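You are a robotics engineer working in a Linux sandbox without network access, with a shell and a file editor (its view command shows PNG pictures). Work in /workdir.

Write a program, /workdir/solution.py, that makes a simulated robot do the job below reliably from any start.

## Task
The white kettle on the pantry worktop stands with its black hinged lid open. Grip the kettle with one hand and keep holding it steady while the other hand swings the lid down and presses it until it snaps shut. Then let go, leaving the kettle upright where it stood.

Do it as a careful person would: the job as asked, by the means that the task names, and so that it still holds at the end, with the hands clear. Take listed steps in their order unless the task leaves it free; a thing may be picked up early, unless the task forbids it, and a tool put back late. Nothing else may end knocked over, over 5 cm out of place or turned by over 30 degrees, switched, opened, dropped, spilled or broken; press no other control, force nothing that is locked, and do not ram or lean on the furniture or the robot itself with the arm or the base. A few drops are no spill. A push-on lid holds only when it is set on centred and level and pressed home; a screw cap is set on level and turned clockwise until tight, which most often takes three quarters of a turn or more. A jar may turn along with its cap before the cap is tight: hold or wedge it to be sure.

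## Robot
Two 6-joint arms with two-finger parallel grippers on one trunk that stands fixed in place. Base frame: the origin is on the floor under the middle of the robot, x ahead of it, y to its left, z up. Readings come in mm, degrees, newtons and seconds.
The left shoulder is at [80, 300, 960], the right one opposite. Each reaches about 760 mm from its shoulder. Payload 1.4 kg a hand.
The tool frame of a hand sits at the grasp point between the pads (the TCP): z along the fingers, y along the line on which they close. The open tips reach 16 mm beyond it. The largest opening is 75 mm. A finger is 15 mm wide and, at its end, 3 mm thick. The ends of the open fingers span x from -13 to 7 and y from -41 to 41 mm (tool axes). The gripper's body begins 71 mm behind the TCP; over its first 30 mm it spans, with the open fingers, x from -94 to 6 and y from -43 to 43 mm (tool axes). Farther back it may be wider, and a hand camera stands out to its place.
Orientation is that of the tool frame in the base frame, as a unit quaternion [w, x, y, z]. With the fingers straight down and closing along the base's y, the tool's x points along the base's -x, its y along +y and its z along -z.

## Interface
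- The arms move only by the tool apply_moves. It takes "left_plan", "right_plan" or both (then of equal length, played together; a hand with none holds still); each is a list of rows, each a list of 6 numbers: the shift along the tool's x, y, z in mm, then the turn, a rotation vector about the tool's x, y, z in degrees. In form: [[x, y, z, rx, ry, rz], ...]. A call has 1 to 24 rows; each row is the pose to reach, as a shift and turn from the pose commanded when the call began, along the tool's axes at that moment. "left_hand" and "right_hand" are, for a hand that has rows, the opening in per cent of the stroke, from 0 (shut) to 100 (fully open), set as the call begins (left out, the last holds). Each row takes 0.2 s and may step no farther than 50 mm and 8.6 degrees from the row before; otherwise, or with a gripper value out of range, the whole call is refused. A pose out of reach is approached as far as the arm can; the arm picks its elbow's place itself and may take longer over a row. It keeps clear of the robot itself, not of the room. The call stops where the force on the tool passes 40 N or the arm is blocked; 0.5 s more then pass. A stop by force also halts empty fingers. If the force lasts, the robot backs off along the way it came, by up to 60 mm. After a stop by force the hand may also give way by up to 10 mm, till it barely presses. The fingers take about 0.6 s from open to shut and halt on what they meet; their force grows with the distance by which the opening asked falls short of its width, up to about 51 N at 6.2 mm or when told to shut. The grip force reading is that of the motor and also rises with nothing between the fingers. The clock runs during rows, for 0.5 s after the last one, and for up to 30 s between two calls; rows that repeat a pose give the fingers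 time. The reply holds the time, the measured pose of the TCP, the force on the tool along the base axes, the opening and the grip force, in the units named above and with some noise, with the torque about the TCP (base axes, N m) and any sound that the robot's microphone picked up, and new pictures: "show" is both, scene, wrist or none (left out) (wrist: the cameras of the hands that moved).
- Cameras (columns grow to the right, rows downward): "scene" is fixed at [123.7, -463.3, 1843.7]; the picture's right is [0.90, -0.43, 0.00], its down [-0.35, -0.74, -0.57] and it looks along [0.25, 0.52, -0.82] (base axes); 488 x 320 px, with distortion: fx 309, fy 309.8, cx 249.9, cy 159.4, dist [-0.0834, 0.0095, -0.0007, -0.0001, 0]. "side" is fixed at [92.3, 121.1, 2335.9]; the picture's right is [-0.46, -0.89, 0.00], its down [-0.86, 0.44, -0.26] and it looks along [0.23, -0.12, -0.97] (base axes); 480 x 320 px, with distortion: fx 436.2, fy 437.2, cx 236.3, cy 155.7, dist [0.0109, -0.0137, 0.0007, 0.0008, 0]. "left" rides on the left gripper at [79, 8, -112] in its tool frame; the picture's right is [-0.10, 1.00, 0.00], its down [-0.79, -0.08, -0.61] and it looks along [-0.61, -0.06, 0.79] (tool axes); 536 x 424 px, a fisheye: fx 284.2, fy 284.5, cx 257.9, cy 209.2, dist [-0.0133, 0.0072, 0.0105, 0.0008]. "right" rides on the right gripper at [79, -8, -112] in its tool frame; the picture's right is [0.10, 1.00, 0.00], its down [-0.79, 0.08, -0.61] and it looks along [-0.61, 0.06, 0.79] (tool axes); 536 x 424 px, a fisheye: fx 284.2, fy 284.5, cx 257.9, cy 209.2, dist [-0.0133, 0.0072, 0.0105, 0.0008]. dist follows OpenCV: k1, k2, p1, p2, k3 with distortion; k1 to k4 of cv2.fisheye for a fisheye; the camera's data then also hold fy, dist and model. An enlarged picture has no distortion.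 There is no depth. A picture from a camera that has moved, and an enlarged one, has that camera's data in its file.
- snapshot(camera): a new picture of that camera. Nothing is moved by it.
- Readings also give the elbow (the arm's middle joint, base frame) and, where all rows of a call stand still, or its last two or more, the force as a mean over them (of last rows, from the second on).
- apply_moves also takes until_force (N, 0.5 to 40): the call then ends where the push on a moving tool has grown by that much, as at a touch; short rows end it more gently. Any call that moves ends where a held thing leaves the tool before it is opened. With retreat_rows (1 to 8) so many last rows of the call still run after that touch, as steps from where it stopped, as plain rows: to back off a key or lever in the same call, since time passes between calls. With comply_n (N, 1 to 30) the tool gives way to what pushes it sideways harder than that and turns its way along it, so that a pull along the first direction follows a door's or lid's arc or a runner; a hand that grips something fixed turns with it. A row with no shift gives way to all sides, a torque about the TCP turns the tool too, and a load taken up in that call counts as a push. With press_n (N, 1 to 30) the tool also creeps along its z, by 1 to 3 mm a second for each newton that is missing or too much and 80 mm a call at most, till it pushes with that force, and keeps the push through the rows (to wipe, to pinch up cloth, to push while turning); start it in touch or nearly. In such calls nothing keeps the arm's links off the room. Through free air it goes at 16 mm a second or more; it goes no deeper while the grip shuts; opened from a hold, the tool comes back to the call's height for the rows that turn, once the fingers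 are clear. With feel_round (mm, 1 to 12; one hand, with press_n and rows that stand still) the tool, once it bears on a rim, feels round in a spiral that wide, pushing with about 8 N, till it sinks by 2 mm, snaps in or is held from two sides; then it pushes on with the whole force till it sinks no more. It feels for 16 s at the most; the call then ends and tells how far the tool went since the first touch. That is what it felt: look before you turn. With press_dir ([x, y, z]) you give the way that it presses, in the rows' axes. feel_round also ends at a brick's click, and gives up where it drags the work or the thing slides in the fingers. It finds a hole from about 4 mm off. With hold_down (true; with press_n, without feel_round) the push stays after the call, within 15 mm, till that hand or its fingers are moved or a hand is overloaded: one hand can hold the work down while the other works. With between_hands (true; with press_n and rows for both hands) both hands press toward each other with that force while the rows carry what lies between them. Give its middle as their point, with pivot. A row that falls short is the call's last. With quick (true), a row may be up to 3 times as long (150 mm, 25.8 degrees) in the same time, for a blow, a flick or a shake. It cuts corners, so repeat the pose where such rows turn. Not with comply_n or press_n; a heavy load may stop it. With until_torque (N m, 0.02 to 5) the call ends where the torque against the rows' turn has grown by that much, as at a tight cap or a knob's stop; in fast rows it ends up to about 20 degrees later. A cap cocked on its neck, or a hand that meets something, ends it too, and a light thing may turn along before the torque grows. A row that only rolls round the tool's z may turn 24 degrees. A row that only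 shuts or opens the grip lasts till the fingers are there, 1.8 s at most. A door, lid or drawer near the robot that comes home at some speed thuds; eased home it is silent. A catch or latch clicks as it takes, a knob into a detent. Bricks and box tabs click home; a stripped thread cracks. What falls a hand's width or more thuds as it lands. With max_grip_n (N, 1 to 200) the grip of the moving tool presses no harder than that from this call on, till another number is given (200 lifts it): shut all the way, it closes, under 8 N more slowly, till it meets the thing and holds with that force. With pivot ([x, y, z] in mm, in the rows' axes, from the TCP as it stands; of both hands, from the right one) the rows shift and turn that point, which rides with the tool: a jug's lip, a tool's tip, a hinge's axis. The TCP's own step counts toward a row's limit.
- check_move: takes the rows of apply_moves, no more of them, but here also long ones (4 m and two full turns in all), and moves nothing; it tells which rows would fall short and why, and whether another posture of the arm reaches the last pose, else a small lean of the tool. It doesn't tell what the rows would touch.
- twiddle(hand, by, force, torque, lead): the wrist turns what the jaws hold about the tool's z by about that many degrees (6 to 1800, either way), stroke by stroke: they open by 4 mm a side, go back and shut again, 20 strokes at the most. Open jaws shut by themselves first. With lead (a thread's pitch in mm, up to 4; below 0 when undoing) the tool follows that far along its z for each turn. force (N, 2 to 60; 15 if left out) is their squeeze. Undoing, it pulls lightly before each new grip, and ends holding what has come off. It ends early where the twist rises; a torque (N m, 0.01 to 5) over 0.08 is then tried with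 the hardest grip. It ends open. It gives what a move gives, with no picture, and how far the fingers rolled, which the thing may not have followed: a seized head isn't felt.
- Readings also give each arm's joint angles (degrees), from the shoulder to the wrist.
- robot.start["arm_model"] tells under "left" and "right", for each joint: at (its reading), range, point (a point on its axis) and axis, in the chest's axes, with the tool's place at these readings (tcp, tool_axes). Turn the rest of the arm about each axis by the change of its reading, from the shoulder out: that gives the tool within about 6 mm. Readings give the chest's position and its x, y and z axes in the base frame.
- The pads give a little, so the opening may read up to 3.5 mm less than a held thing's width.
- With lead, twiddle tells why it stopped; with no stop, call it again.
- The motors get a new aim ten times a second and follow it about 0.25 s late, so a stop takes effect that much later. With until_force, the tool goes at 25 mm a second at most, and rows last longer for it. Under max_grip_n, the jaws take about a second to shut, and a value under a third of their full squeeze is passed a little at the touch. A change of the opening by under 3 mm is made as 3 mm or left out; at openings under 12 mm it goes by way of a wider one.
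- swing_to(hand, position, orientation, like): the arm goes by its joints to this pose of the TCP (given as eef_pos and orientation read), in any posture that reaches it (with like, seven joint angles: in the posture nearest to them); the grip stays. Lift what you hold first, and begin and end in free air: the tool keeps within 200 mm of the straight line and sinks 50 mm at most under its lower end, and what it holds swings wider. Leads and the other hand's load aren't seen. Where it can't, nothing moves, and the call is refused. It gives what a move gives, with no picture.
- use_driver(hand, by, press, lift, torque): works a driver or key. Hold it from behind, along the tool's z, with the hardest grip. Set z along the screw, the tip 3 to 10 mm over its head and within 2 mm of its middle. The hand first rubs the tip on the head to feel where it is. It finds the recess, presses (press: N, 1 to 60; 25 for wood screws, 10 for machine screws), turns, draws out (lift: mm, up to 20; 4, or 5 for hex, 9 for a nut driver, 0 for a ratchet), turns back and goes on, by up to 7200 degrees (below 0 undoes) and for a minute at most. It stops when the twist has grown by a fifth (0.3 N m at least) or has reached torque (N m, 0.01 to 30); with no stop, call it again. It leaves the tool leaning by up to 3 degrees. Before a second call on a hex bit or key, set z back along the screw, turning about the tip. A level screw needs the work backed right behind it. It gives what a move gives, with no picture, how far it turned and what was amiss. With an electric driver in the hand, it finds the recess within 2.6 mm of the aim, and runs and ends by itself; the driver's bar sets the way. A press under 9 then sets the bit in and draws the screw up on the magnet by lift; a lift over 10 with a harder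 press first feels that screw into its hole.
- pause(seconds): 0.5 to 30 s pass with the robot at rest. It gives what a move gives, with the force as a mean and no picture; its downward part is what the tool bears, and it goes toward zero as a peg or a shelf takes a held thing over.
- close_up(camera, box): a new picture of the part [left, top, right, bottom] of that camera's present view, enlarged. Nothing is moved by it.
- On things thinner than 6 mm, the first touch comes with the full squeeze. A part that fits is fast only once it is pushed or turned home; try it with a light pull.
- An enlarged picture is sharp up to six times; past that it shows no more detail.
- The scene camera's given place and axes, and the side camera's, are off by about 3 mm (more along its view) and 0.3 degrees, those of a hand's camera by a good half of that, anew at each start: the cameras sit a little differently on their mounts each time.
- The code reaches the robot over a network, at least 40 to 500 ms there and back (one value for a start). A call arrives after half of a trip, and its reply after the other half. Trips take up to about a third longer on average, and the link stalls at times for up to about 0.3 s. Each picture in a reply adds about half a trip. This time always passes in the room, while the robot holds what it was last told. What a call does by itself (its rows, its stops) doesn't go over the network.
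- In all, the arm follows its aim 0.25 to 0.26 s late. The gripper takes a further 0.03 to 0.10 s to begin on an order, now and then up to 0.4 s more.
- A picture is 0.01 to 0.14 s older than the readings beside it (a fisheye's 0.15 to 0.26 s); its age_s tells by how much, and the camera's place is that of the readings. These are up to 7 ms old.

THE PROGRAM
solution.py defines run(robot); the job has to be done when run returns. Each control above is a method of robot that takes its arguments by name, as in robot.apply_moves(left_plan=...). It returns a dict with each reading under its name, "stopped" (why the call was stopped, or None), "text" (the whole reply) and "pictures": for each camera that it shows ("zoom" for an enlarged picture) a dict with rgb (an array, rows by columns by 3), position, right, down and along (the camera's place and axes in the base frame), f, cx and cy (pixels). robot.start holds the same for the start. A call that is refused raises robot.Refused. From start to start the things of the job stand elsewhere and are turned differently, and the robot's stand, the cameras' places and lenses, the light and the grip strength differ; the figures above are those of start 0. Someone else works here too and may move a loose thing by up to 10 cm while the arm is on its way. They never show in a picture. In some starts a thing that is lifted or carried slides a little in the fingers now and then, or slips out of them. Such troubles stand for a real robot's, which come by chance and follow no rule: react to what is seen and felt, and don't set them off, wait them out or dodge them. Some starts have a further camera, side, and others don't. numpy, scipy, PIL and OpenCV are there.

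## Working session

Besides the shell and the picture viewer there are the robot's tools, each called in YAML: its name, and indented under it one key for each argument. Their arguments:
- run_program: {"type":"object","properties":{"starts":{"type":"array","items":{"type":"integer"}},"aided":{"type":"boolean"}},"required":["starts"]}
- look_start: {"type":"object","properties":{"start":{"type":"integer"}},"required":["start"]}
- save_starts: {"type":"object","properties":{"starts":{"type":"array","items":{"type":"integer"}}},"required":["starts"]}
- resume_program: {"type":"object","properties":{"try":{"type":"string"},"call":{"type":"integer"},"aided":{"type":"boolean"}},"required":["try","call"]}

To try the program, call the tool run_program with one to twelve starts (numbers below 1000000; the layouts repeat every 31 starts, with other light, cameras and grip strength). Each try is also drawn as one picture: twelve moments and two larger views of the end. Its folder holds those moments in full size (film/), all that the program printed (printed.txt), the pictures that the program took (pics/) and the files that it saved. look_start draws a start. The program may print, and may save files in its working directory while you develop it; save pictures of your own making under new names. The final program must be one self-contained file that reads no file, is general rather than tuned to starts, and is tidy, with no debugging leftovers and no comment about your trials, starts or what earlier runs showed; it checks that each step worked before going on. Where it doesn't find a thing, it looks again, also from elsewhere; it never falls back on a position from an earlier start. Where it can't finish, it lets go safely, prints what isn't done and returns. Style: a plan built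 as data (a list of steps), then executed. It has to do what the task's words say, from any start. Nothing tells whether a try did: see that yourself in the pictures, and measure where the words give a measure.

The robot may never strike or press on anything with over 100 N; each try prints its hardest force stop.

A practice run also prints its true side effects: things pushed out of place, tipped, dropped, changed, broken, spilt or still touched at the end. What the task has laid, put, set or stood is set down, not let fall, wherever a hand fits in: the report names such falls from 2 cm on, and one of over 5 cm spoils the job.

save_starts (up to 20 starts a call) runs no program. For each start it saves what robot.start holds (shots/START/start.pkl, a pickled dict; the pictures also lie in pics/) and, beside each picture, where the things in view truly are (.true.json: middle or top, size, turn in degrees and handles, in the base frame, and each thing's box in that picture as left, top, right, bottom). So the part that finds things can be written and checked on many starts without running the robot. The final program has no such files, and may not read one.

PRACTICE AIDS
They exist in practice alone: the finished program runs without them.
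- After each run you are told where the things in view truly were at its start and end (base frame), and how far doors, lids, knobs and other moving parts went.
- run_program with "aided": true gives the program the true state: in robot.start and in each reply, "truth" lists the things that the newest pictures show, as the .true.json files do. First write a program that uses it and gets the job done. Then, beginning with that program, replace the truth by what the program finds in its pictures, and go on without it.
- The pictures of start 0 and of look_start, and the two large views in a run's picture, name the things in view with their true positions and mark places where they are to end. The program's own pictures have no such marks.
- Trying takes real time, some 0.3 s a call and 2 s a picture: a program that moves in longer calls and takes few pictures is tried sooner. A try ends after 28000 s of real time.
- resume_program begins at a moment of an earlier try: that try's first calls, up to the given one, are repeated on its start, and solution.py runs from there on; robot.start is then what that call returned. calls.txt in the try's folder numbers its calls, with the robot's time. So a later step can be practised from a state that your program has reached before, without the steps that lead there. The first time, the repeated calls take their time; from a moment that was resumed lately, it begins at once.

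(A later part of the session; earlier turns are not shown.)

```bash
cd /workdir && sed -n 1,700p solution.py
```

```text
"""Hold the kettle by its handle with one hand and shut its lid with the other.

Lengths are in mm and angles in radians. The kettle's frame has its origin on the
worktop under the body's axis, x towards the handle and z up. A pose is a pair of a
position and a rotation matrix.
"""
import re
from functools import cached_property
from itertools import product

import cv2
import numpy as np
from scipy import ndimage
from scipy.spatial.transform import Rotation

DEG = np.pi / 180
UP = np.array([0.0, 0.0, 1.0])
SIDES = ("left", "right")


class Trouble(Exception):
    """A step did not work out."""


# ---------------------------------------------------------------- geometry

def vec(*parts):
    return np.stack(np.broadcast_arrays(*parts), -1).astype(float)


def dot(a, b):
    return np.einsum("...i,...i->...", a, b)


def norm(a):
    return np.sqrt(dot(a, a))


def unit(a):
    return a / np.maximum(norm(a), 1e-9)[..., None]


def wrap(angle):
    return (angle + np.pi) % (2 * np.pi) - np.pi


def turn(rotvec):
    return Rotation.from_rotvec(rotvec).as_matrix()


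def rotvec_of(matrix):
    return Rotation.from_matrix(matrix).as_rotvec()


def rotate(matrix, v):
    return np.einsum("...ij,...j->...i", matrix, v)


def tool_axes(heading, dip, roll):
    """The tool pointing to `heading`, `dip` below level; with no roll its camera hangs beneath."""
    heading, dip, roll = np.broadcast_arrays(heading, dip, roll)
    z = vec(np.cos(heading) * np.cos(dip), np.sin(heading) * np.cos(dip), -np.sin(dip))
    level = vec(-np.sin(heading), np.cos(heading), 0)
    x = np.cos(roll)[..., None] * np.cross(level, z) + np.sin(roll)[..., None] * level
    return np.stack([x, np.cross(z, x), z], -1)


def segment_distance(points, a, b):
    a, ab = np.asarray(a, float), np.subtract(b, a).astype(float)
    t = np.clip((points - a) @ ab / (ab @ ab), 0, 1)
    return norm(points - a - t[..., None] * ab)


def cylinder_distance(radial, axial):
    """Signed distance from the excesses over a cylinder's radius and half length."""
    return np.hypot(np.maximum(radial, 0), np.maximum(axial, 0)) + np.minimum(np.maximum(radial, axial), 0)


def rounded(corners, radii, counts):
    """Points along a polyline whose corners are rounded off, `counts` of them on its straight parts."""
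    points, last = [], corners[0]
    t = np.linspace(0, 1, 7, endpoint=False)[:, None]
    for before, corner, after, radius, count in zip(corners, corners[1:], corners[2:], radii, counts):
        a, b = corner + radius * unit(before - corner), corner + radius * unit(after - corner)
        points += [np.linspace(last, a, count, endpoint=False), (1 - t) ** 2 * a + 2 * t * (1 - t) * corner + t * t * b]
        last = b
    return np.vstack(points + [np.linspace(last, corners[-1], counts[-1])])


def combinations(*values):
    return np.stack(np.meshgrid(*values, indexing="ij"), -1).reshape(-1, len(values))


def between(a, b, step, angle):
    """Poses on the straight way from a to b, at most `step` and `angle` apart, without a."""
    spin = rotvec_of(b[1] @ a[1].T)
    count = int(np.ceil(max(norm(b[0] - a[0]) / step, norm(spin) / angle, 1e-6)))
    return [(a[0] + t * (b[0] - a[0]), turn(t * spin) @ a[1]) for t in np.arange(1, count + 1) / count]


def backed(pose, distance):
    return pose[0] - distance * pose[1][:, 2], pose[1]


def offset_between(a, b):
    """Shift and rotation vector, in the base frame, that take pose a to pose b."""
    return np.concatenate([b[0] - a[0], rotvec_of(b[1] @ np.swapaxes(a[1], -1, -2))], -1)


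def displaced(pose, offset):
    return pose[0] + offset[..., :3], turn(offset[..., 3:]) @ pose[1]


def chained(a, b):
    """Pose b, given in the frame of pose a."""
    return a[0] + rotate(a[1], b[0]), a[1] @ b[1]


def inverse(pose):
    back = np.swapaxes(pose[1], -1, -2)
    return -rotate(back, pose[0]), back


def as_pose(offset):
    return offset[..., :3], turn(offset[..., 3:])


# ---------------------------------------------------------------- the kettle

WORKTOP = 910.0
FOOT_RADIUS, FOOT_HEIGHT, BODY_HEIGHT = 78.0, 14.3, 196.0
SPOUT = np.array([[-58, 0, 175], [-72, 0, 190]], float)
HANDLE = rounded(np.array([[66, 0, 177.8], [121, 0, 182.5], [128.7, 0, 50.3], [82, 0, 35.7]]), (33, 26), (7, 22, 7))
HANDLE_RADIUS = 11.2
GAUGE_BEARING, GAUGE_HALF_WIDTH, GAUGE_HEIGHTS = -102 * DEG, 12.3, (33.6, 144.3)
SWITCH_BEARING, SWITCH_MIDDLE, SWITCH_HALF_SIZE = -60 * DEG, np.array([112, 0, 20.7]), np.array([15, 12.7, 2.6])
HINGE = np.array([61.0, 0.0, 199.0])
LID_OPEN, LID_AJAR = 82 * DEG, 3 * DEG      # standing open, and lying on its catch
LID_MIDDLE, LID_RADIUS, LID_END = 61.4, 58.7, 104.5
KNOB = np.array([[74.3, 0, 8], [74.3, 0, 23.5]])
KNOB_RADIUS = 11.8


def wall_radius(height):
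    return 81.5 - 0.106 * height


def lid_top(out, across):
    """The height of the lid's domed top, in the lid's frame."""
    return 10.6 - 7.1 * np.minimum(np.hypot(out - LID_MIDDLE, across) / (LID_RADIUS - 2.5), 1) ** 2


def lid_axes(angle):
    """The lid's frame at the hinge: out along the lid, across it, and out of its top."""
    c, s = np.cos(angle), np.sin(angle)
    return np.stack([vec(-c, 0, s), vec(0 * c, -1, 0), vec(s, 0, c)], -1)


class Kettle:
    """Where the kettle stands, and how far points of the base frame are from its parts."""

    def __init__(self, position, yaw):
        self.position, self.yaw = np.asarray(position, float), float(wrap(yaw))
        self.axes = turn(UP * self.yaw)

    def local(self, points):
        return (points - self.position) @ self.axes

    def world(self, points):
        return points @ self.axes.T + self.position

    def on_lid(self, points, angle):
        return self.world(HINGE + rotate(lid_axes(angle), points))

    def in_lid(self, points, angle):
        return rotate(np.swapaxes(lid_axes(angle), -1, -2), self.local(points) - HINGE)

    def body_distance(self, points):
        p = self.local(points)
        wall = np.hypot(p[..., 0], p[..., 1]) - wall_radius(np.clip(p[..., 2], 0, BODY_HEIGHT))
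        body = cylinder_distance(wall, np.abs(p[..., 2] - BODY_HEIGHT / 2) - BODY_HEIGHT / 2)
        return np.minimum(body, segment_distance(p, *SPOUT) - 9)

    def switch_distance(self, points):
        p = self.local(points) @ turn(UP * SWITCH_BEARING)
        return segment_distance(p, SWITCH_MIDDLE * [0.7, 1, 1], SWITCH_MIDDLE) - 17

    def handle_distance(self, points):
        p = self.local(points)
        corners = HANDLE[[0, 9, 13, 36, 40, -1]]
        return np.min([segment_distance(p, a, b) for a, b in zip(corners, corners[1:])], 0) - HANDLE_RADIUS

    def lid_distance(self, points, angle):
        out, across, height = np.moveaxis(self.in_lid(points, angle), -1, 0)
        beyond = np.maximum(np.hypot(out - LID_MIDDLE, across) - LID_RADIUS, out - LID_END)
        return cylinder_distance(beyond, np.maximum(height - lid_top(out, across), -6 - height))

    def knob_distance(self, points, angle):
        return segment_distance(self.in_lid(points, angle), KNOB[0], KNOB[1] - 5 * UP) - KNOB_RADIUS

    def distance(self, points, angle):
        return np.min([self.body_distance(points), self.switch_distance(points), self.handle_distance(points),
                       self.lid_distance(points, angle), self.knob_distance(points, angle)], 0)


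# ---------------------------------------------------------------- the arms

FINGERTIP = np.array([1.0, 0.0, 11.0])      # middle of the shut fingers' end, in the tool frame
FINGERTIP_RADIUS = 6.0
STROKE = 75.0
STIFFNESS = np.array([80e3, 80e3, 80e3, 10e3, 10e3, 10e3])      # of the joints, N mm a radian
# Balls (x, y, z, radius) that fill a finger, y from its pad outwards, and the rest of the left hand.
FINGER_BALLS = np.array([
    [2, 2, 12, 4], [-7, 2, 12, 4], [2, 3, -3, 4], [-10, 3, -3, 4], [-22, 3, -4, 4],
    [0, 7, -21, 7], [-20, 7, -21, 7], [-40, 6, -23, 6], [-4, 11, -40, 11], [-30, 11, -40, 11],
    [-58, 9, -42, 9], [-7, 14, -58, 14], [-44, 14, -58, 14], [-80, 14, -60, 14]], float)
PALM_BALLS = np.array(
    [[x, y, -84, 16] for x in (-9, -44, -79) for y in (-28, 0, 28)]
    + [[-44, 0, z, 32] for z in (-105, -135, -165, -190)] + [[-72, 0, -100, 22]]
    + [[x, 4, -125, 9] for x in (0, 22, 44, 64)] + [[86, 9, -121, 17]], float)
FINGER_COUNT = 2 * len(FINGER_BALLS)


class Arm:
    """Kinematics and bulk of one arm.

    Its joints here are: heading of the arm's plane, rise of the upper arm, bend of the
    elbow, and the wrist's pitch, yaw and roll. All methods take batches.
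    """

    def __init__(self, side, start):
        model = start["arm_model"][side]
        chest = np.array(start["chest axes"], float).T
        points = np.array(model["point"]) @ chest.T + start["chest position"]
        tcp = chest @ model["tcp"] + start["chest position"]
        axes = chest @ np.array(model["tool_axes"]).T
        wrist = points[6] + axes[:, 2] * ((points[5] - points[6]) @ axes[:, 2])
        self.side = side
        self.root = np.array([points[0, 0], points[0, 1], points[1, 2]])
        self.lengths = (norm(points[1] - self.root), norm(points[3] - points[1]),
                        norm(points[4] - points[3]), norm(wrist - points[4]))
        self.offset = (tcp - wrist) @ axes
        used = [0, 1, 3, 4, 5, 6]
        ranges = np.radians(np.array(model["range"])[used] - np.array(model["at"])[used, None])
        mirror = 1 if side == "right" else -1
        signs = np.array([mirror, -1, 1, 1, -mirror, mirror])
        self.palm = PALM_BALLS * [1, -mirror, 1, 1]
        self.limits = np.sort(self.solve(tcp, axes)[0][:, None] + signs[:, None] * ranges, axis=1)

    def solve(self, position, axes):
        """Joints for a pose of the tool, and the reach that is left."""
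        out, upper, fore, neck = self.lengths
        wrist = position - rotate(axes, self.offset) - self.root
        heading = np.arctan2(wrist[..., 1], wrist[..., 0])
        ahead, left = vec(np.cos(heading), np.sin(heading), 0), vec(-np.sin(heading), np.cos(heading), 0)
        x, z = axes[..., 0], axes[..., 2]
        yaw = np.arcsin(np.clip(dot(z, left), -1, 1))
        slope = np.arctan2(z[..., 2], dot(z, ahead))
        r, h = dot(wrist, ahead) - out - neck * np.cos(slope), wrist[..., 2] - neck * np.sin(slope)
        span = np.hypot(r, h)
        bend = np.arccos(np.clip((span ** 2 - upper ** 2 - fore ** 2) / (2 * upper * fore), -1, 1))
        rise = np.arctan2(h, r) + np.arctan2(fore * np.sin(bend), upper + fore * np.cos(bend))
        under = np.sin(slope)[..., None] * ahead - np.cos(slope)[..., None] * UP
        roll = np.arctan2(dot(x, np.cross(z, under)), dot(x, under))
        return vec(heading, rise, bend, wrap(rise - bend - slope), yaw, roll), upper + fore - span

    def chain(self, joints):
        """Shoulder, elbow, the forearm's two ends and the wrist's motor, and the tool's pose."""
        out, upper, fore, neck = self.lengths
        heading, rise, bend, pitch, yaw, roll = np.moveaxis(joints, -1, 0)

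        def along(slope):
            return vec(np.cos(heading) * np.cos(slope), np.sin(heading) * np.cos(slope), np.sin(slope))

        shoulder = self.root + out * along(0 * rise)
        elbow = shoulder + upper * along(rise)
        cuff = elbow + fore * along(rise - bend)
        forward, under = along(rise - bend - pitch), along(rise - bend - pitch - np.pi / 2)
        wrist = cuff + neck * forward
        z = np.cos(yaw)[..., None] * forward + np.sin(yaw)[..., None] * np.cross(forward, under)
        x = np.cos(roll)[..., None] * under + np.sin(roll)[..., None] * np.cross(z, under)
        axes = np.stack([x, np.cross(z, x), z], -1)
        knuckle = elbow + 55 * along(rise - bend + 75 * DEG)
        return (shoulder, elbow, knuckle, cuff, wrist - 65 * under), (wrist + rotate(axes, self.offset), axes)

    def pose(self, joints):
        return self.chain(joints)[1]

    def room(self, joints):
        """The angle left to the nearest joint limit."""
        return np.minimum(joints - self.limits[:, 0], self.limits[:, 1] - joints).min(-1)

    def preload(self, joints):
        """How far to command the soft joints on, for each newton that the fingertip is to press down."""
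        position, axes = self.pose(joints[..., None, :] + 1e-4 * np.eye(7, 6, -1))
        heights = (position + rotate(axes, FINGERTIP))[..., 2]
        return (heights[..., :1] - heights[..., 1:]) / 1e-4 / STIFFNESS

    def balls(self, joints, opening):
        """Centres and radii of balls that fill the arm, the fingers first."""
        (shoulder, elbow, knuckle, cuff, motor), (position, axes) = self.chain(joints)
        finger = FINGER_BALLS + [0, opening / 2, 0, 0]
        hand = np.vstack([finger, finger * [1, -1, 1, 1], self.palm])
        links = [(motor, 40), ((motor + cuff) / 2, 30), (cuff, 42), (elbow, 48), (knuckle, 45)]
        links += [(knuckle + t * (cuff - knuckle), 38) for t in (0.2, 0.4, 0.6, 0.8)]
        links += [(shoulder + t * (elbow - shoulder), 40) for t in (0.3, 0.55, 0.8)]
        centres = np.concatenate([position[..., None, :] + hand[:, :3] @ np.swapaxes(axes, -1, -2),
                                  np.stack([centre for centre, _ in links], -2)], -2)
        return centres, np.concatenate([hand[:, 3], [radius for _, radius in links]])


# The balls in groups, each of which makes a convex part; the first four are those that the hand's camera sees.
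FINGER_ONE, FINGER_TWO = np.arange(FINGER_COUNT).reshape(2, -1)
LINKS = FINGER_COUNT + len(PALM_BALLS)
CONVEX_GROUPS = (FINGER_ONE, FINGER_TWO, FINGER_COUNT + np.arange(9), FINGER_COUNT + np.arange(9, 14),
                 FINGER_COUNT + np.arange(14, 19), LINKS + np.arange(3), LINKS + np.array([2, 4, 5, 6, 7, 8]),
                 LINKS + np.array([3, 4]), LINKS + np.array([3, 9, 10, 11]))


# ---------------------------------------------------------------- the kettle's outline

ROUND_PARTS = ("body", "foot", "rim", "lip")          # these look alike from all sides
AT_ORIGIN = Kettle([0, 0, 0], 0)


def circle(count):
    return np.linspace(0, 2 * np.pi, count, endpoint=False)


def revolved(profile, count):
    radius, height = np.asarray(profile, float).T[:, :, None]
    return vec(radius * np.cos(circle(count)), radius * np.sin(circle(count)), height)


def on_wall(bearing, height, inset=0.0):
    spout = 21.8 * np.exp(-(wrap(bearing - np.pi) / 0.3) ** 2) * np.clip((height - 147.5) / 46, 0, 1) ** 2
    radius = wall_radius(height) + spout - inset
    return vec(radius * np.cos(bearing), radius * np.sin(bearing), height)


def with_normals(points):
    """A grid of points, closed along its second axis, and its outward normals."""
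    normals = unit(np.cross(np.roll(points, -1, 1) - np.roll(points, 1, 1), np.gradient(points, axis=0)))
    return points, normals * np.sign(dot(normals, points - points.mean(1, keepdims=True)).sum())


def kettle_surfaces():
    """The parts that show by their silhouettes; the lid and its knob are in the lid's frame."""
    outward = np.cross(unit(np.gradient(HANDLE, axis=0)), [0, 1, 0])[:, None]
< truncated lines 350-428 >
...full(len(row[0]), row[3] in ROUND_PARTS) for row in rows])
    return (*(np.vstack([row[i] for row in rows]) for i in range(3)), is_round)


# ---------------------------------------------------------------- seeing

HAND_DOUBT = np.array([11, 11, 11, 3 * DEG, 3 * DEG, 4 * DEG])       # how far a tool may be off its reading
MOUNT_DOUBT = np.array([3, 3, 5, 0.3 * DEG, 0.3 * DEG, 0.3 * DEG])   # and a fixed camera off its given pose
NO_SHIFT = np.full(4, 1e-4)                                          # a kettle that is taken to be in place
PLAIN_FIT = 0.55            # mean support of an outline that surely lies on the kettle
FAIR_FIT = 0.4              # and what will do where the kettle is expected
LEAST_EVIDENCE = 14         # with less, too little of the kettle shows to go by


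class View:
    """One picture with its camera's model, and a mask of what the robot hides in it.

    `mount` is the pose, as read, of what carries the camera: a tool, or the camera itself.
    A bias is the shift and turn, in the mount's axes, from there to where it truly is.
    """

    def __init__(self, picture, mount=None):
        self.picture = picture
        self.position = np.asarray(picture["position"], float)
        axes = np.stack([picture["right"], picture["down"], picture["along"]], -1).astype(float)
        self.on_hand = mount is not None
        self.mount = mount if self.on_hand else (self.position, axes)
        self.seat = chained(inverse(self.mount), (self.position, axes))
        self.doubt = HAND_DOUBT if self.on_hand else MOUNT_DOUBT
        self.focal = np.array([picture["f"], picture.get("fy", picture["f"])], float)
        self.centre = np.array([picture["cx"], picture["cy"]], float)
        grey = picture["rgb"].astype(np.float32).mean(2)
        self.tone = cv2.GaussianBlur((grey / max(np.percentile(grey, 97), 40)) ** 0.7, (0, 0), 0.8).astype(np.float32)
        self.usable = np.zeros(grey.shape, np.uint8)
        self.usable[3:-3, 3:-3] = 1
        if picture.get("model") == "fisheye":
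            rows, columns = np.indices(grey.shape)
            self.usable[np.hypot(columns - self.centre[0], rows - self.centre[1]) > 1.05 * self.focal[0]] = 0

    def camera(self, bias=np.zeros(6)):
        return chained(chained(self.mount, as_pose(bias)), self.seat)

    def camera_at(self, kettle, shift, bias):
        """The camera's pose in the frame of the kettle, once that is shifted by x, y, z and yaw."""
        placed = (kettle.position + shift[..., :3], turn((kettle.yaw + shift[..., 3:]) * UP))
        return chained(inverse(placed), self.camera(bias))

    def project(self, points, camera=None):
        """Pixels of points, seen from a camera posed in their frame; both may be batches."""
        position, axes = camera or self.camera()
        x, y, z = np.moveaxis((points - position[..., None, :]) @ axes, -1, 0)
        model, k = self.picture.get("model"), self.picture.get("dist")
        if model == "fisheye":
            r = np.hypot(x, y) + 1e-9
            t = np.minimum(np.arctan2(r, z), 1.7)
            scale = t * (1 + t * t * (k[0] + t * t * (k[1] + t * t * (k[2] + t * t * k[3])))) / r
            return vec(x * scale, y * scale) * self.focal + self.centre
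        x, y = x / np.maximum(z, 1), y / np.maximum(z, 1)
        if k is not None:
            r2 = np.minimum(x * x + y * y, 1.5)
            scale = 1 + r2 * (k[0] + r2 * (k[1] + r2 * k[4]))
            x, y = (x * scale + 2 * k[2] * x * y + k[3] * (r2 + 2 * x * x),
                    y * scale + 2 * k[3] * x * y + k[2] * (r2 + 2 * y * y))
        return vec(x, y) * self.focal + self.centre

    def lookup(self, image, pixels, layers=...):
        """The nearest values of an image, zero where the view is of no use."""
        height, width = self.usable.shape
        column = np.clip(np.rint(pixels[..., 0]), 0, width - 1).astype(int)
        row = np.clip(np.rint(pixels[..., 1]), 0, height - 1).astype(int)
        return image[layers, row, column] * self.usable[row, column]

    def shows(self, pixels):
        return self.lookup(self.usable, pixels) > 0

    def cover(self, centres, radii):
        """Masks the hull of some balls."""
        points = (centres[:, None] + radii[:, None, None] * unit(combinations(*[[-1, 0, 1]] * 3))).reshape(-1, 3)
        points = points[unit(points - self.position) @ self.picture["along"] > 0.15]
        if len(points) > 2:
            hull = cv2.convexHull(np.rint(np.clip(self.project(points), -3000, 3000)).astype(np.int32))
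            cv2.fillConvexPoly(self.usable, hull, 0)

    @cached_property
    def slopes(self):
        return np.dstack([cv2.Sobel(self.tone, cv2.CV_32F, *order, scale=0.125) for order in ((1, 0), (0, 1))])

    @cached_property
    def edge_maps(self):
        """For 16 directions, how clearly the picture brightens that way at or near each pixel."""
        strength, direction = clearness(norm(self.slopes)), np.arctan2(self.slopes[..., 1], self.slopes[..., 0])
        radius = 4 if self.on_hand else 2
        maps = []
        for angle in circle(16):
            aligned = np.clip((np.cos(direction - np.float32(angle)) - 0.82) / 0.12, 0, 1)
            maps.append(cv2.GaussianBlur(cv2.dilate(strength * aligned, disc(radius)), (0, 0), 0.8 * radius + 0.4))
        return np.array(maps)


def disc(radius):
    return cv2.getStructuringElement(cv2.MORPH_ELLIPSE, (2 * round(radius) + 1,) * 2)


def clearness(slope):
    """From 0 for no edge to 1 for a plain one, by the change of tone in a pixel."""
    return np.clip((slope - 0.006) / 0.04, 0, 1)


def direction_index(vectors):
    return np.rint(np.arctan2(vectors[..., 1], vectors[..., 0]) * 8 / np.pi).astype(int) % 16


class Edges:
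    """The kettle's edges that a view should show from one pose of its camera, evenly spread."""

    def __init__(self, view, camera, lid_angle, spacing=4.0):
        points, tangents, lighter, _ = outline(camera[0], lid_angle)
        pixels, ahead, aside = (view.project(points + step, camera) for step in (0, 0.2 * tangents, 0.2 * lighter))
        normals = unit((ahead - pixels)[:, ::-1] * [1, -1])
        normals *= np.where(dot(normals, aside - pixels) < 0, -1, 1)[:, None]
        directions = direction_index(normals)
        cells = np.column_stack([pixels // spacing, directions // 4]).astype(np.int64) @ [1 << 24, 1 << 8, 1]
        keep = np.unique(cells, return_index=True)[1]
        keep = keep[~hidden(points[keep], camera[0], lid_angle)]
        self.view, self.points = view, points[keep]
        self.pixels, self.normals, self.directions = pixels[keep], normals[keep], directions[keep]

    def rough_scores(self, cameras):
        """How near the edges come to those of the picture from each of these camera poses."""
        pixels = self.view.project(self.points, cameras)
        return self.view.lookup(self.view.edge_maps, pixels, self.directions).mean(-1)

    def match(self, reach):
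        """Looks along each normal for the edge: its offset in pixels, and how clear it is."""
        offsets = np.arange(-reach - 1, reach + 1.01, 0.5)
        line = self.pixels[:, None] + offsets[:, None] * self.normals[:, None]
        tangents = (self.normals[:, ::-1] * [1, -1])[:, None]
        profile = np.mean([cv2.remap(self.view.tone, (line + s * tangents).astype(np.float32), None, cv2.INTER_LINEAR,
                                     borderMode=cv2.BORDER_REPLICATE) for s in (-1, 0, 1)], 0)
        slope = profile[:, 2:] - profile[:, :-2]
        before, here, after = slope[:, :-2], slope[:, 1:-1], slope[:, 2:]
        peaks = (here >= before) & (here > after) & self.view.shows(line[:, 2:-2])
        merit = peaks * np.sqrt(np.maximum(here, 0)) * np.exp(-(offsets[2:-2] / reach) ** 2)
        best = np.arange(len(merit)), merit.argmax(1)
        curve = np.minimum(before[best] - 2 * here[best] + after[best], -1e-6)
        found = offsets[2:-2][best[1]] + 0.25 * np.clip((before[best] - after[best]) / curve, -1, 1)
        return found, clearness(here[best]) * peaks[best] * self.view.shows(self.pixels)


class Fit:
    """How well a view bears out the kettle's outline: `quality` for a mean point, `evidence` in all."""

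    def __init__(self, view, kettle, lid_angle, shift, bias):
        self.kettle = Kettle(kettle.position + shift[:3], kettle.yaw + shift[3])
        self.view, self.bias, self.camera = view, bias, view.camera(bias)
        edges = Edges(view, view.camera_at(kettle, shift, bias), lid_angle)
        found, clear = edges.match(3)
        support = (np.sqrt(clear) * np.exp(-0.5 * (found / 1.5) ** 2))[view.shows(edges.pixels)]
        self.count = len(support)
        self.quality = support.sum() / (self.count + 10)
        self.evidence = (support - 0.3).sum()


def align(views, kettle, lid_angle, guess, spread, start, reaches):
    """Moves the kettle's edges onto those of the pictures.

    The unknowns are the kettle's shift and then each view's bias. `guess` and `spread` say what
    is known of them, and `reaches` how many pixels far each round looks for an edge.
    """
    x = np.array(start, float)
    for reach in reaches:
        probes = x + 1e-3 * np.diag(spread)
        rows, misses, weights = [], [], []
        for i, view in enumerate(views):
            own = slice(4 + 6 * i, 10 + 6 * i)
            edges = Edges(view, view.camera_at(kettle, x[:4], x[own]), lid_angle)
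            probed = view.project(edges.points, view.camera_at(kettle, probes[:, :4], probes[:, own]))
            found, clear = edges.match(reach)
            rows.append(1e3 * dot(probed - edges.pixels, edges.normals).T)
            misses.append(found)
            weights.append(0.1 * clear)
        rows, misses, weights = np.vstack(rows), np.concatenate(misses), np.concatenate(weights)
        step, scale = np.zeros(len(x)), max(0.3 * reach, 0.8)
        for width in (3, 2, 1.5, 1, 1):
            trust = weights / (1 + ((misses - rows @ step) / (width * scale)) ** 2) ** 2
            step = np.linalg.solve(rows.T @ (trust[:, None] * rows) + np.eye(len(x)),
                                   rows.T @ (trust * misses) - (x - guess) / spread)
        x = x + step * spread
    return x


def lock_on(view, kettle, lid_angle, shift_doubt, bias, bias_doubt):
    """The best fit of one view, searching round the kettle and the bias as they are supposed to be."""
    guess, spread = np.concatenate([np.zeros(4), bias]), np.concatenate([shift_doubt, bias_doubt])
    edges = Edges(view, view.camera_at(kettle, guess[:4], bias), lid_angle, spacing=9.0)
    random = np.random.default_rng(0)
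    trials, starts = guess + spread * random.normal(size=(2500, 10)), [guess]
    for shrink in (0.3, 0.12, 0):
        scores = edges.rough_scores(view.camera_at(kettle, trials[:, :4], trials[:, 4:]))
        leaders = trials[np.argsort(0.003 * norm((trials - guess) / spread) ** 2 - scores)[:25]]
        trials = np.vstack([leaders, np.repeat(leaders, 40, 0) + shrink * spread * random.normal(size=(1000, 10))])
        starts += list(leaders[:2 if shrink else 1])
    ends = [align([view], kettle, lid_angle, guess, spread, start, (14, 10, 7, 5, 4, 3)) for start in starts]
    return max((Fit(view, kettle, lid_angle, x[:4], x[4:]) for x in ends), key=lambda fit: fit.evidence)


# ---------------------------------------------------------------- finding the kettle

WORK_AREA = np.array([[300, -400, WORKTOP], [800, 400, WORKTOP + 310]])      # within reach of both hands


def likely_places(view, lid_angle, count):
    """Where the view shows something like the kettle's round parts, the likeliest first."""
    (near, right, _), (far, left, _) = WORK_AREA
    heights = np.arange(-42, 43, 14) if view.on_hand else np.zeros(1)
    step = 12 if view.on_hand else 7
    places = combinations(np.arange(near, far, step), np.arange(right, left, step), WORKTOP + heights)
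    middles = view.project(places + 100 * UP)
    to_eye = view.position - places
    away = np.hypot(to_eye[:, 0], to_eye[:, 1])
    band = np.where(norm(to_eye) > 220, np.arctan2(to_eye[:, 2], away) // (6 * DEG), np.nan)
    scores = np.zeros(len(places))
    for members in (np.flatnonzero(band == value) for value in np.unique(band[~np.isnan(band)])):
        eye = vec(np.median(away[members]), 0, np.median(to_eye[members, 2]))
        *edges, is_round = outline(eye, lid_angle)
        points, tangents, lighter = (values[is_round][::3] for values in edges)
        across = np.cross(tangents, eye - points)
        across = unit(across * np.sign(dot(across, lighter))[:, None])
        facing = turn(-np.arctan2(to_eye[members, 1], to_eye[members, 0])[:, None] * UP)
        pixels, aside = (view.project(places[members, None] + p @ facing) for p in (points, points + across))
        found = view.lookup(view.edge_maps, pixels, direction_index(aside - pixels))
        scores[members] = found.sum(1) / (0.5 * view.shows(pixels).sum(1) + 0.5 * len(points))
    for _ in range(count):
        best = np.argmax(scores)
        yield places[best]
        scores[norm(middles - middles[best]) < 35 * view.focal[0] / norm(to_eye[best])] = -1


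def sightings(view, lid_angle):
    """Kettles that one view plainly shows."""
    rough = []
    for place in likely_places(view, lid_angle, 5):
        for yaw in circle(24):
            camera = view.camera_at(Kettle(place, yaw), np.zeros(4), np.zeros(6))
            rough.append((Edges(view, camera, lid_angle, 7.0).rough_scores(camera), Kettle(place, yaw)))
    fits = []
    for _, kettle in sorted(rough, key=lambda entry: -entry[0])[:4]:
        doubt = np.array([15, 15, 8, 9 * DEG])
        found = lock_on(view, kettle, lid_angle, doubt, np.zeros(6), view.doubt).kettle
        level = Kettle([*found.position[:2], WORKTOP], found.yaw)
        fits.append(lock_on(view, level, lid_angle, doubt * [1, 1, 0.3, 0.6], np.zeros(6), view.doubt))
    return [fit.kettle for fit in sorted(fits, key=lambda fit: -fit.evidence)[:2] if fit.quality > 0.45]


def fit_together(views, kettle, lid_angle):
    """The fit of every view to one kettle, which is placed to suit them all."""
    loose = np.array([12, 12, 12, 0, 0, 0])
    biases = [lock_on(view, kettle, lid_angle, NO_SHIFT, np.zeros(6), np.maximum(view.doubt, loose)).bias
              for view in views]
    guess = np.concatenate([[0, 0, WORKTOP - kettle.position[2], 0], np.zeros(6 * len(views))])
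    spread = np.concatenate([[40, 40, 4, 15 * DEG]] + [view.doubt for view in views])
    x = align(views, kettle, lid_angle, guess, spread, np.concatenate([np.zeros(4)] + biases), (8, 6, 5, 4, 3))
    return [Fit(view, kettle, lid_angle, x[:4], bias) for view, bias in zip(views, x[4:].reshape(-1, 6))]


def alike(a, b):
    return norm(a.position - b.position) < 20 and abs(wrap(a.yaw - b.yaw)) < 10 * DEG


def find_kettle(views, lid_angles):
    """The lid's angle and the views' fits, if two of them agree on a kettle."""
    options = []
    for view, angle in product(views, lid_angles):
```

```bash
cd /workdir && sed -n 225,277p src/e_sight.py && cat src/i_job.py
```

```text
        across = np.cross(tangents, eye - points)
        across = unit(across * np.sign(dot(across, lighter))[:, None])
        facing = turn(-np.arctan2(to_eye[members, 1], to_eye[members, 0])[:, None] * UP)
        pixels, aside = (view.project(places[members, None] + p @ facing) for p in (points, points + across))
        found = view.lookup(view.edge_maps, pixels, direction_index(aside - pixels))
        scores[members] = found.sum(1) / (0.5 * view.shows(pixels).sum(1) + 0.5 * len(points))
    for _ in range(count):
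        best = np.argmax(scores)
        yield places[best]
        scores[norm(middles - middles[best]) < 35 * view.focal[0] / norm(to_eye[best])] = -1


def sightings(view, lid_angle):
    """Kettles that one view plainly shows."""
    rough = []
    for place in likely_places(view, lid_angle, 5):
        for yaw in circle(24):
            camera = view.camera_at(Kettle(place, yaw), np.zeros(4), np.zeros(6))
            rough.append((Edges(view, camera, lid_angle, 7.0).rough_scores(camera), Kettle(place, yaw)))
    fits = []
    for _, kettle in sorted(rough, key=lambda entry: -entry[0])[:4]:
        doubt = np.array([15, 15, 8, 9 * DEG])
        found = lock_on(view, kettle, lid_angle, doubt, np.zeros(6), view.doubt).kettle
        level = Kettle([*found.position[:2], WORKTOP], found.yaw)
        fits.append(lock_on(view, level, lid_angle, doubt * [1, 1, 0.3, 0.6], np.zeros(6), view.doubt))
    return [fit.kettle for fit in sorted(fits, key=lambda fit: -fit.evidence)[:2] if fit.quality > 0.45]


def fit_together(views, kettle, lid_angle):
    """The fit of every view to one kettle, which is placed to suit them all."""
    loose = np.array([12, 12, 12, 0, 0, 0])
    biases = [lock_on(view, kettle, lid_angle, NO_SHIFT, np.zeros(6), np.maximum(view.doubt, loose)).bias
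              for view in views]
    guess = np.concatenate([[0, 0, WORKTOP - kettle.position[2], 0], np.zeros(6 * len(views))])
    spread = np.concatenate([[40, 40, 4, 15 * DEG]] + [view.doubt for view in views])
    x = align(views, kettle, lid_angle, guess, spread, np.concatenate([np.zeros(4)] + biases), (8, 6, 5, 4, 3))
    return [Fit(view, kettle, lid_angle, x[:4], bias) for view, bias in zip(views, x[4:].reshape(-1, 6))]


def alike(a, b):
    return norm(a.position - b.position) < 20 and abs(wrap(a.yaw - b.yaw)) < 10 * DEG


def find_kettle(views, lid_angles):
    """The lid's angle and the views' fits, if two of them agree on a kettle."""
    options = []
    for view, angle in product(views, lid_angles):
        for kettle in sightings(view, angle):
            if not any(angle == known and alike(kettle, fits[0].kettle) for known, fits in options):
                fits = fit_together(views, kettle, angle)
                if sum(fit.quality > PLAIN_FIT for fit in fits) >= 2:
                    options.append((angle, fits))
    return max(options, key=lambda option: sum(fit.evidence for fit in option[1]), default=None)


# ---------------------------------------------------------------- the job

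# Where the left tool looks out from (x, y, z, heading, dip), well clear of the worktop; mirrored for the right.
LOOKOUTS = ((245, 235, 1135, -31, 45), (290, 230, 1200, -12, 35), (300, 310, 1110, -45, 33))
HALTS = (260, 130, 55, 0)           # how far before its goal a travelling hand stops to look
GRIP_FORCE = 30.0
HANDLE_WIDTHS = (17.0, 29.0)        # what the opening reads with the handle between the pads
LID_LOW = 14 * DEG
PRESS_FORCES = (14, 21, 28, 35)
ATTEMPTS = 6


def lookout_pose(side, lookout):
    x, y, z, heading, dip = lookout
    mirror = 1 if side == "left" else -1
    return vec(x, mirror * y, z), tool_axes(mirror * heading * DEG, dip * DEG, 0)


class Job:
    """What is known of the scene, and the steps of the job."""

    def __init__(self, robot):
        self.station = Station(robot)
        self.hands = {side: Hand(self.station, side) for side in SIDES}
        self.cameras = [*SIDES, *(name for name in robot.start["pictures"] if name not in SIDES)]
        self.kettle = self.lid = self.clutter = None
        self.holder, self.closer = self.hands.values()
        self.grip = self.stroke = None
        self.latched = False

    # ---- looking

    def other(self, hand):
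        return self.hands[SIDES[1 - SIDES.index(hand.side)]]

    def view(self, camera):
        """A new picture, with the arms masked."""
        picture = self.station.call("snapshot", camera=camera)["pictures"][camera]
        view = View(picture, self.hands[camera].reading if camera in SIDES else None)
        target = WORK_AREA.mean(0) if self.kettle is None else self.kettle.position + 100 * UP
        for side, hand in self.hands.items():
            if side == camera:
                centres, radii = hand.arm.balls(hand.arm.solve(*hand.reading)[0], hand.opening)
                for group in CONVEX_GROUPS[:4]:
                    view.cover(centres[group], radii[group] + 2)
                continue
            centres, radii = hand.balls()
            if camera in SIDES:
                centres = chained(chained(view.mount, inverse(self.hands[camera].pose)), (centres, np.eye(3)))[0]
            for group in CONVEX_GROUPS:
                if norm(centres[group] - view.position).min() < norm(target - view.position) + 60:
                    view.cover(centres[group], radii[group] + 8)
        return view

    def locate(self, lid_angles):
        """Finds the kettle with all cameras, from one lookout after the other."""
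        for lookout in LOOKOUTS:
            for side, hand in self.hands.items():
                goal = hand.arm.solve(*lookout_pose(side, lookout))[0]
                if norm(goal - hand.joints) > 15 * DEG:
                    hand.move(zip(*hand.arm.pose(joint_path([hand.joints, goal], 8))))
                if hand.opening < STROKE - 5:
                    hand.set_fingers(STROKE)
            found = find_kettle([self.view(camera) for camera in self.cameras], lid_angles)
            if found:
                return found
        raise Trouble("the kettle is not to be seen")

    def take_bearings(self, hand, lid_angles):
        """Corrects the hand's bias by its own camera, if that shows the kettle, and tells the lid's angle."""
        view, drift = self.view(hand.side), HAND_DOUBT * min(0.25 + hand.blind / 300, 1)
        fits = {angle: lock_on(view, self.kettle, angle, NO_SHIFT, hand.bias, drift) for angle in lid_angles}
        angle = max(fits, key=lambda angle: fits[angle].evidence)
        if fits[angle].quality > FAIR_FIT and fits[angle].evidence > LEAST_EVIDENCE:
            hand.bias, hand.blind, self.lid = fits[angle].bias, 0.0, angle

    def check_unmoved(self):
        """The idle hand's camera keeps watch on the kettle until it is held."""
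        fit = lock_on(self.view(self.closer.side), self.kettle, self.lid, np.array([25, 25, 1, 8 * DEG]),
                      self.closer.bias, 0.05 * HAND_DOUBT)
        shift, turned = norm(fit.kettle.position - self.kettle.position), abs(wrap(fit.kettle.yaw - self.kettle.yaw))
        if fit.count > 60 and (fit.quality < FAIR_FIT or shift > 15 or turned > 10 * DEG):
            raise Trouble("the kettle is no longer where it was")

    # ---- getting about

    def route(self, hand, goal, opening):
        """Poses that take the hand to the goal, round the kettle, the other things and the other arm."""
        other = self.other(hand).balls()

        def clearance(balls):
            centres, radii = balls
            things = np.minimum(self.clutter.distance(centres), centres[..., 2] - WORKTOP)
            return vec((self.kettle.distance(centres, self.lid) - radii).min(-1), (things - radii).min(-1),
                       gap_between(balls, other))

        path, intrusion = find_route(hand.arm, hand.joints, hand.arm.solve(*goal)[0], opening, clearance)
        if intrusion > 0:
            raise Trouble(f"there is no free way for the {hand.side} hand")
        return list(zip(*hand.arm.pose(path)))

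    def advance(self, hand, poses, step):
        """Moves a hand on, and looks."""
        hand.venture(poses, step)
        if hand is self.holder:
            self.check_unmoved()
        self.take_bearings(hand, [self.lid])

    def travel(self, hand, goal, opening):
        """Brings a hand to the goal in ever shorter hops."""
        for halt in HALTS:
            poses = self.route(hand, goal, opening)
            lengths = way_lengths([hand.pose] + poses)
            if lengths.sum() > 1.4 * halt:
                if hand.blind > 2 * halt + 120:
                    raise Trouble(f"the {hand.side} hand's camera does not show the kettle")
                last = np.argmin(np.abs(lengths.sum() - np.cumsum(lengths) - halt))
                self.advance(hand, poses[:last + 1], step=15 + halt / 12)
        hand.settle(goal)

    def check_grip(self):
        if not (HANDLE_WIDTHS[0] < self.holder.opening < HANDLE_WIDTHS[1] and self.holder.squeeze > 0.4 * GRIP_FORCE):
            raise Trouble(f"the handle is not in the grip, which is {self.holder.opening} mm wide")

    def on_lid(self, angle):
        return stroke_pose(self.kettle, self.stroke, np.array(angle))

    # ---- the steps

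    def raise_hands(self):
        for hand in self.hands.values():
            position, axes = hand.pose
            if position[2] < WORKTOP + 70:
                hand.move([(vec(*position[:2], WORKTOP + 75), axes)])

    def survey(self):
        self.lid, fits = self.locate((LID_OPEN, LID_AJAR))
        self.kettle = fits[0].kettle
        for hand, fit in zip(self.hands.values(), fits):
            hand.bias, hand.blind = fit.bias, 0.0
        self.clutter = Clutter(fits, self.lid)

    def choose(self):
        options = [(*choose_plan(hand.arm, self.other(hand).arm, self.kettle, self.clutter), hand)
                   for hand in self.hands.values()]
        cost, self.grip, self.stroke, self.holder = min(options, key=lambda option: option[0])
        self.closer = self.other(self.holder)
        if cost > HOPELESS:
            raise Trouble("the handle and the lid cannot both be reached")

    def reach_handle(self):
        goal = grip_pose(self.kettle, self.grip)
        self.check_unmoved()
        self.holder.set_fingers(GRIP_OPENING)
        self.travel(self.holder, backed(goal, APPROACH[-1]), GRIP_OPENING)
        for distance in APPROACH[-2::-1]:
            if self.holder.blind > 60:
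                raise Trouble("the handle is lost from sight")
            self.advance(self.holder, [backed(goal, distance)], step=8.0)
            self.holder.settle(backed(goal, distance))

    def grip_handle(self):
        self.holder.set_fingers(0, max_grip_n=GRIP_FORCE)
        self.holder.set_fingers(0)
        self.check_grip()

    def reach_lid(self):
        self.closer.set_fingers(0)
        self.travel(self.closer, self.on_lid(BEHIND_LID), 0)

    def swing_lid(self):
        self.check_grip()
        self.station.clicks = 0
        self.closer.venture([self.on_lid(angle) for angle in np.linspace(BEHIND_LID, LID_LOW, 11)], step=12.0)
        self.take_bearings(self.closer, (LID_AJAR, LID_LOW, LID_OPEN))
        if self.lid == LID_OPEN:
            raise Trouble("the lid has not come down")

    def press_lid(self):
        self.closer.settle(self.on_lid(LID_LOW))
        self.closer.venture([self.on_lid(LID_AJAR)], step=6.0)
        for force in PRESS_FORCES:
            self.check_grip()
            self.closer.press_down(force)
            if self.station.clicks:
                self.latched, self.lid = True, 0.0
                return
        raise Trouble("the lid does not snap shut")

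    def withdraw_closer(self):
        self.closer.retrace()

    def let_go(self):
        self.holder.set_fingers(GRIP_OPENING)
        if self.holder.opening < GRIP_OPENING - 8:
            raise Trouble("the fingers do not open")

    def withdraw_holder(self):
        self.holder.retrace()

    def inspect(self):
        lid, fits = self.locate((0.0, LID_OPEN))
        if lid == LID_OPEN:
            self.latched = False
            raise Trouble("the lid stands open again")
        if norm(fits[0].kettle.position - self.kettle.position) > 30:
            print("The kettle has shifted on the worktop.")


RETREAT = [
    ("take the pressing hand away", Job.withdraw_closer),
    ("let go of the handle", Job.let_go),
    ("take the holding hand away", Job.withdraw_holder),
]
FINISH = [
    *RETREAT,
    ("see that the kettle stands shut", Job.inspect),
]
PLAN = [
    ("raise the hands", Job.raise_hands),
    ("find the kettle and the things round it", Job.survey),
    ("choose the hands, the grip and the stroke", Job.choose),
    ("reach for the handle", Job.reach_handle),
    ("grip the handle", Job.grip_handle),
    ("reach behind the lid", Job.reach_lid),
    ("swing the lid down", Job.swing_lid),
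    ("press the lid until it snaps", Job.press_lid),
    *FINISH,
]


def carry_out(job, steps):
    """Runs the steps in their order; gives those that are not done."""
    for index, (name, action) in enumerate(steps):
        try:
            action(job)
        except (Trouble, ValueError, cv2.error) as trouble:
            print(f"Could not {name}: {trouble}.")
            return steps[index:]
    return []


def run(robot):
    job, steps = Job(robot), PLAN
    for _ in range(ATTEMPTS):
        undone = carry_out(job, steps)
        if not undone:
            print("The lid is shut and the hands are clear.")
            return
        steps = FINISH if job.latched else RETREAT + PLAN
    cleared = [step for step in RETREAT if not carry_out(job, [step])]
    print("Not done:", "; ".join(step[0] for step in PLAN if step in undone and step not in cleared))
```

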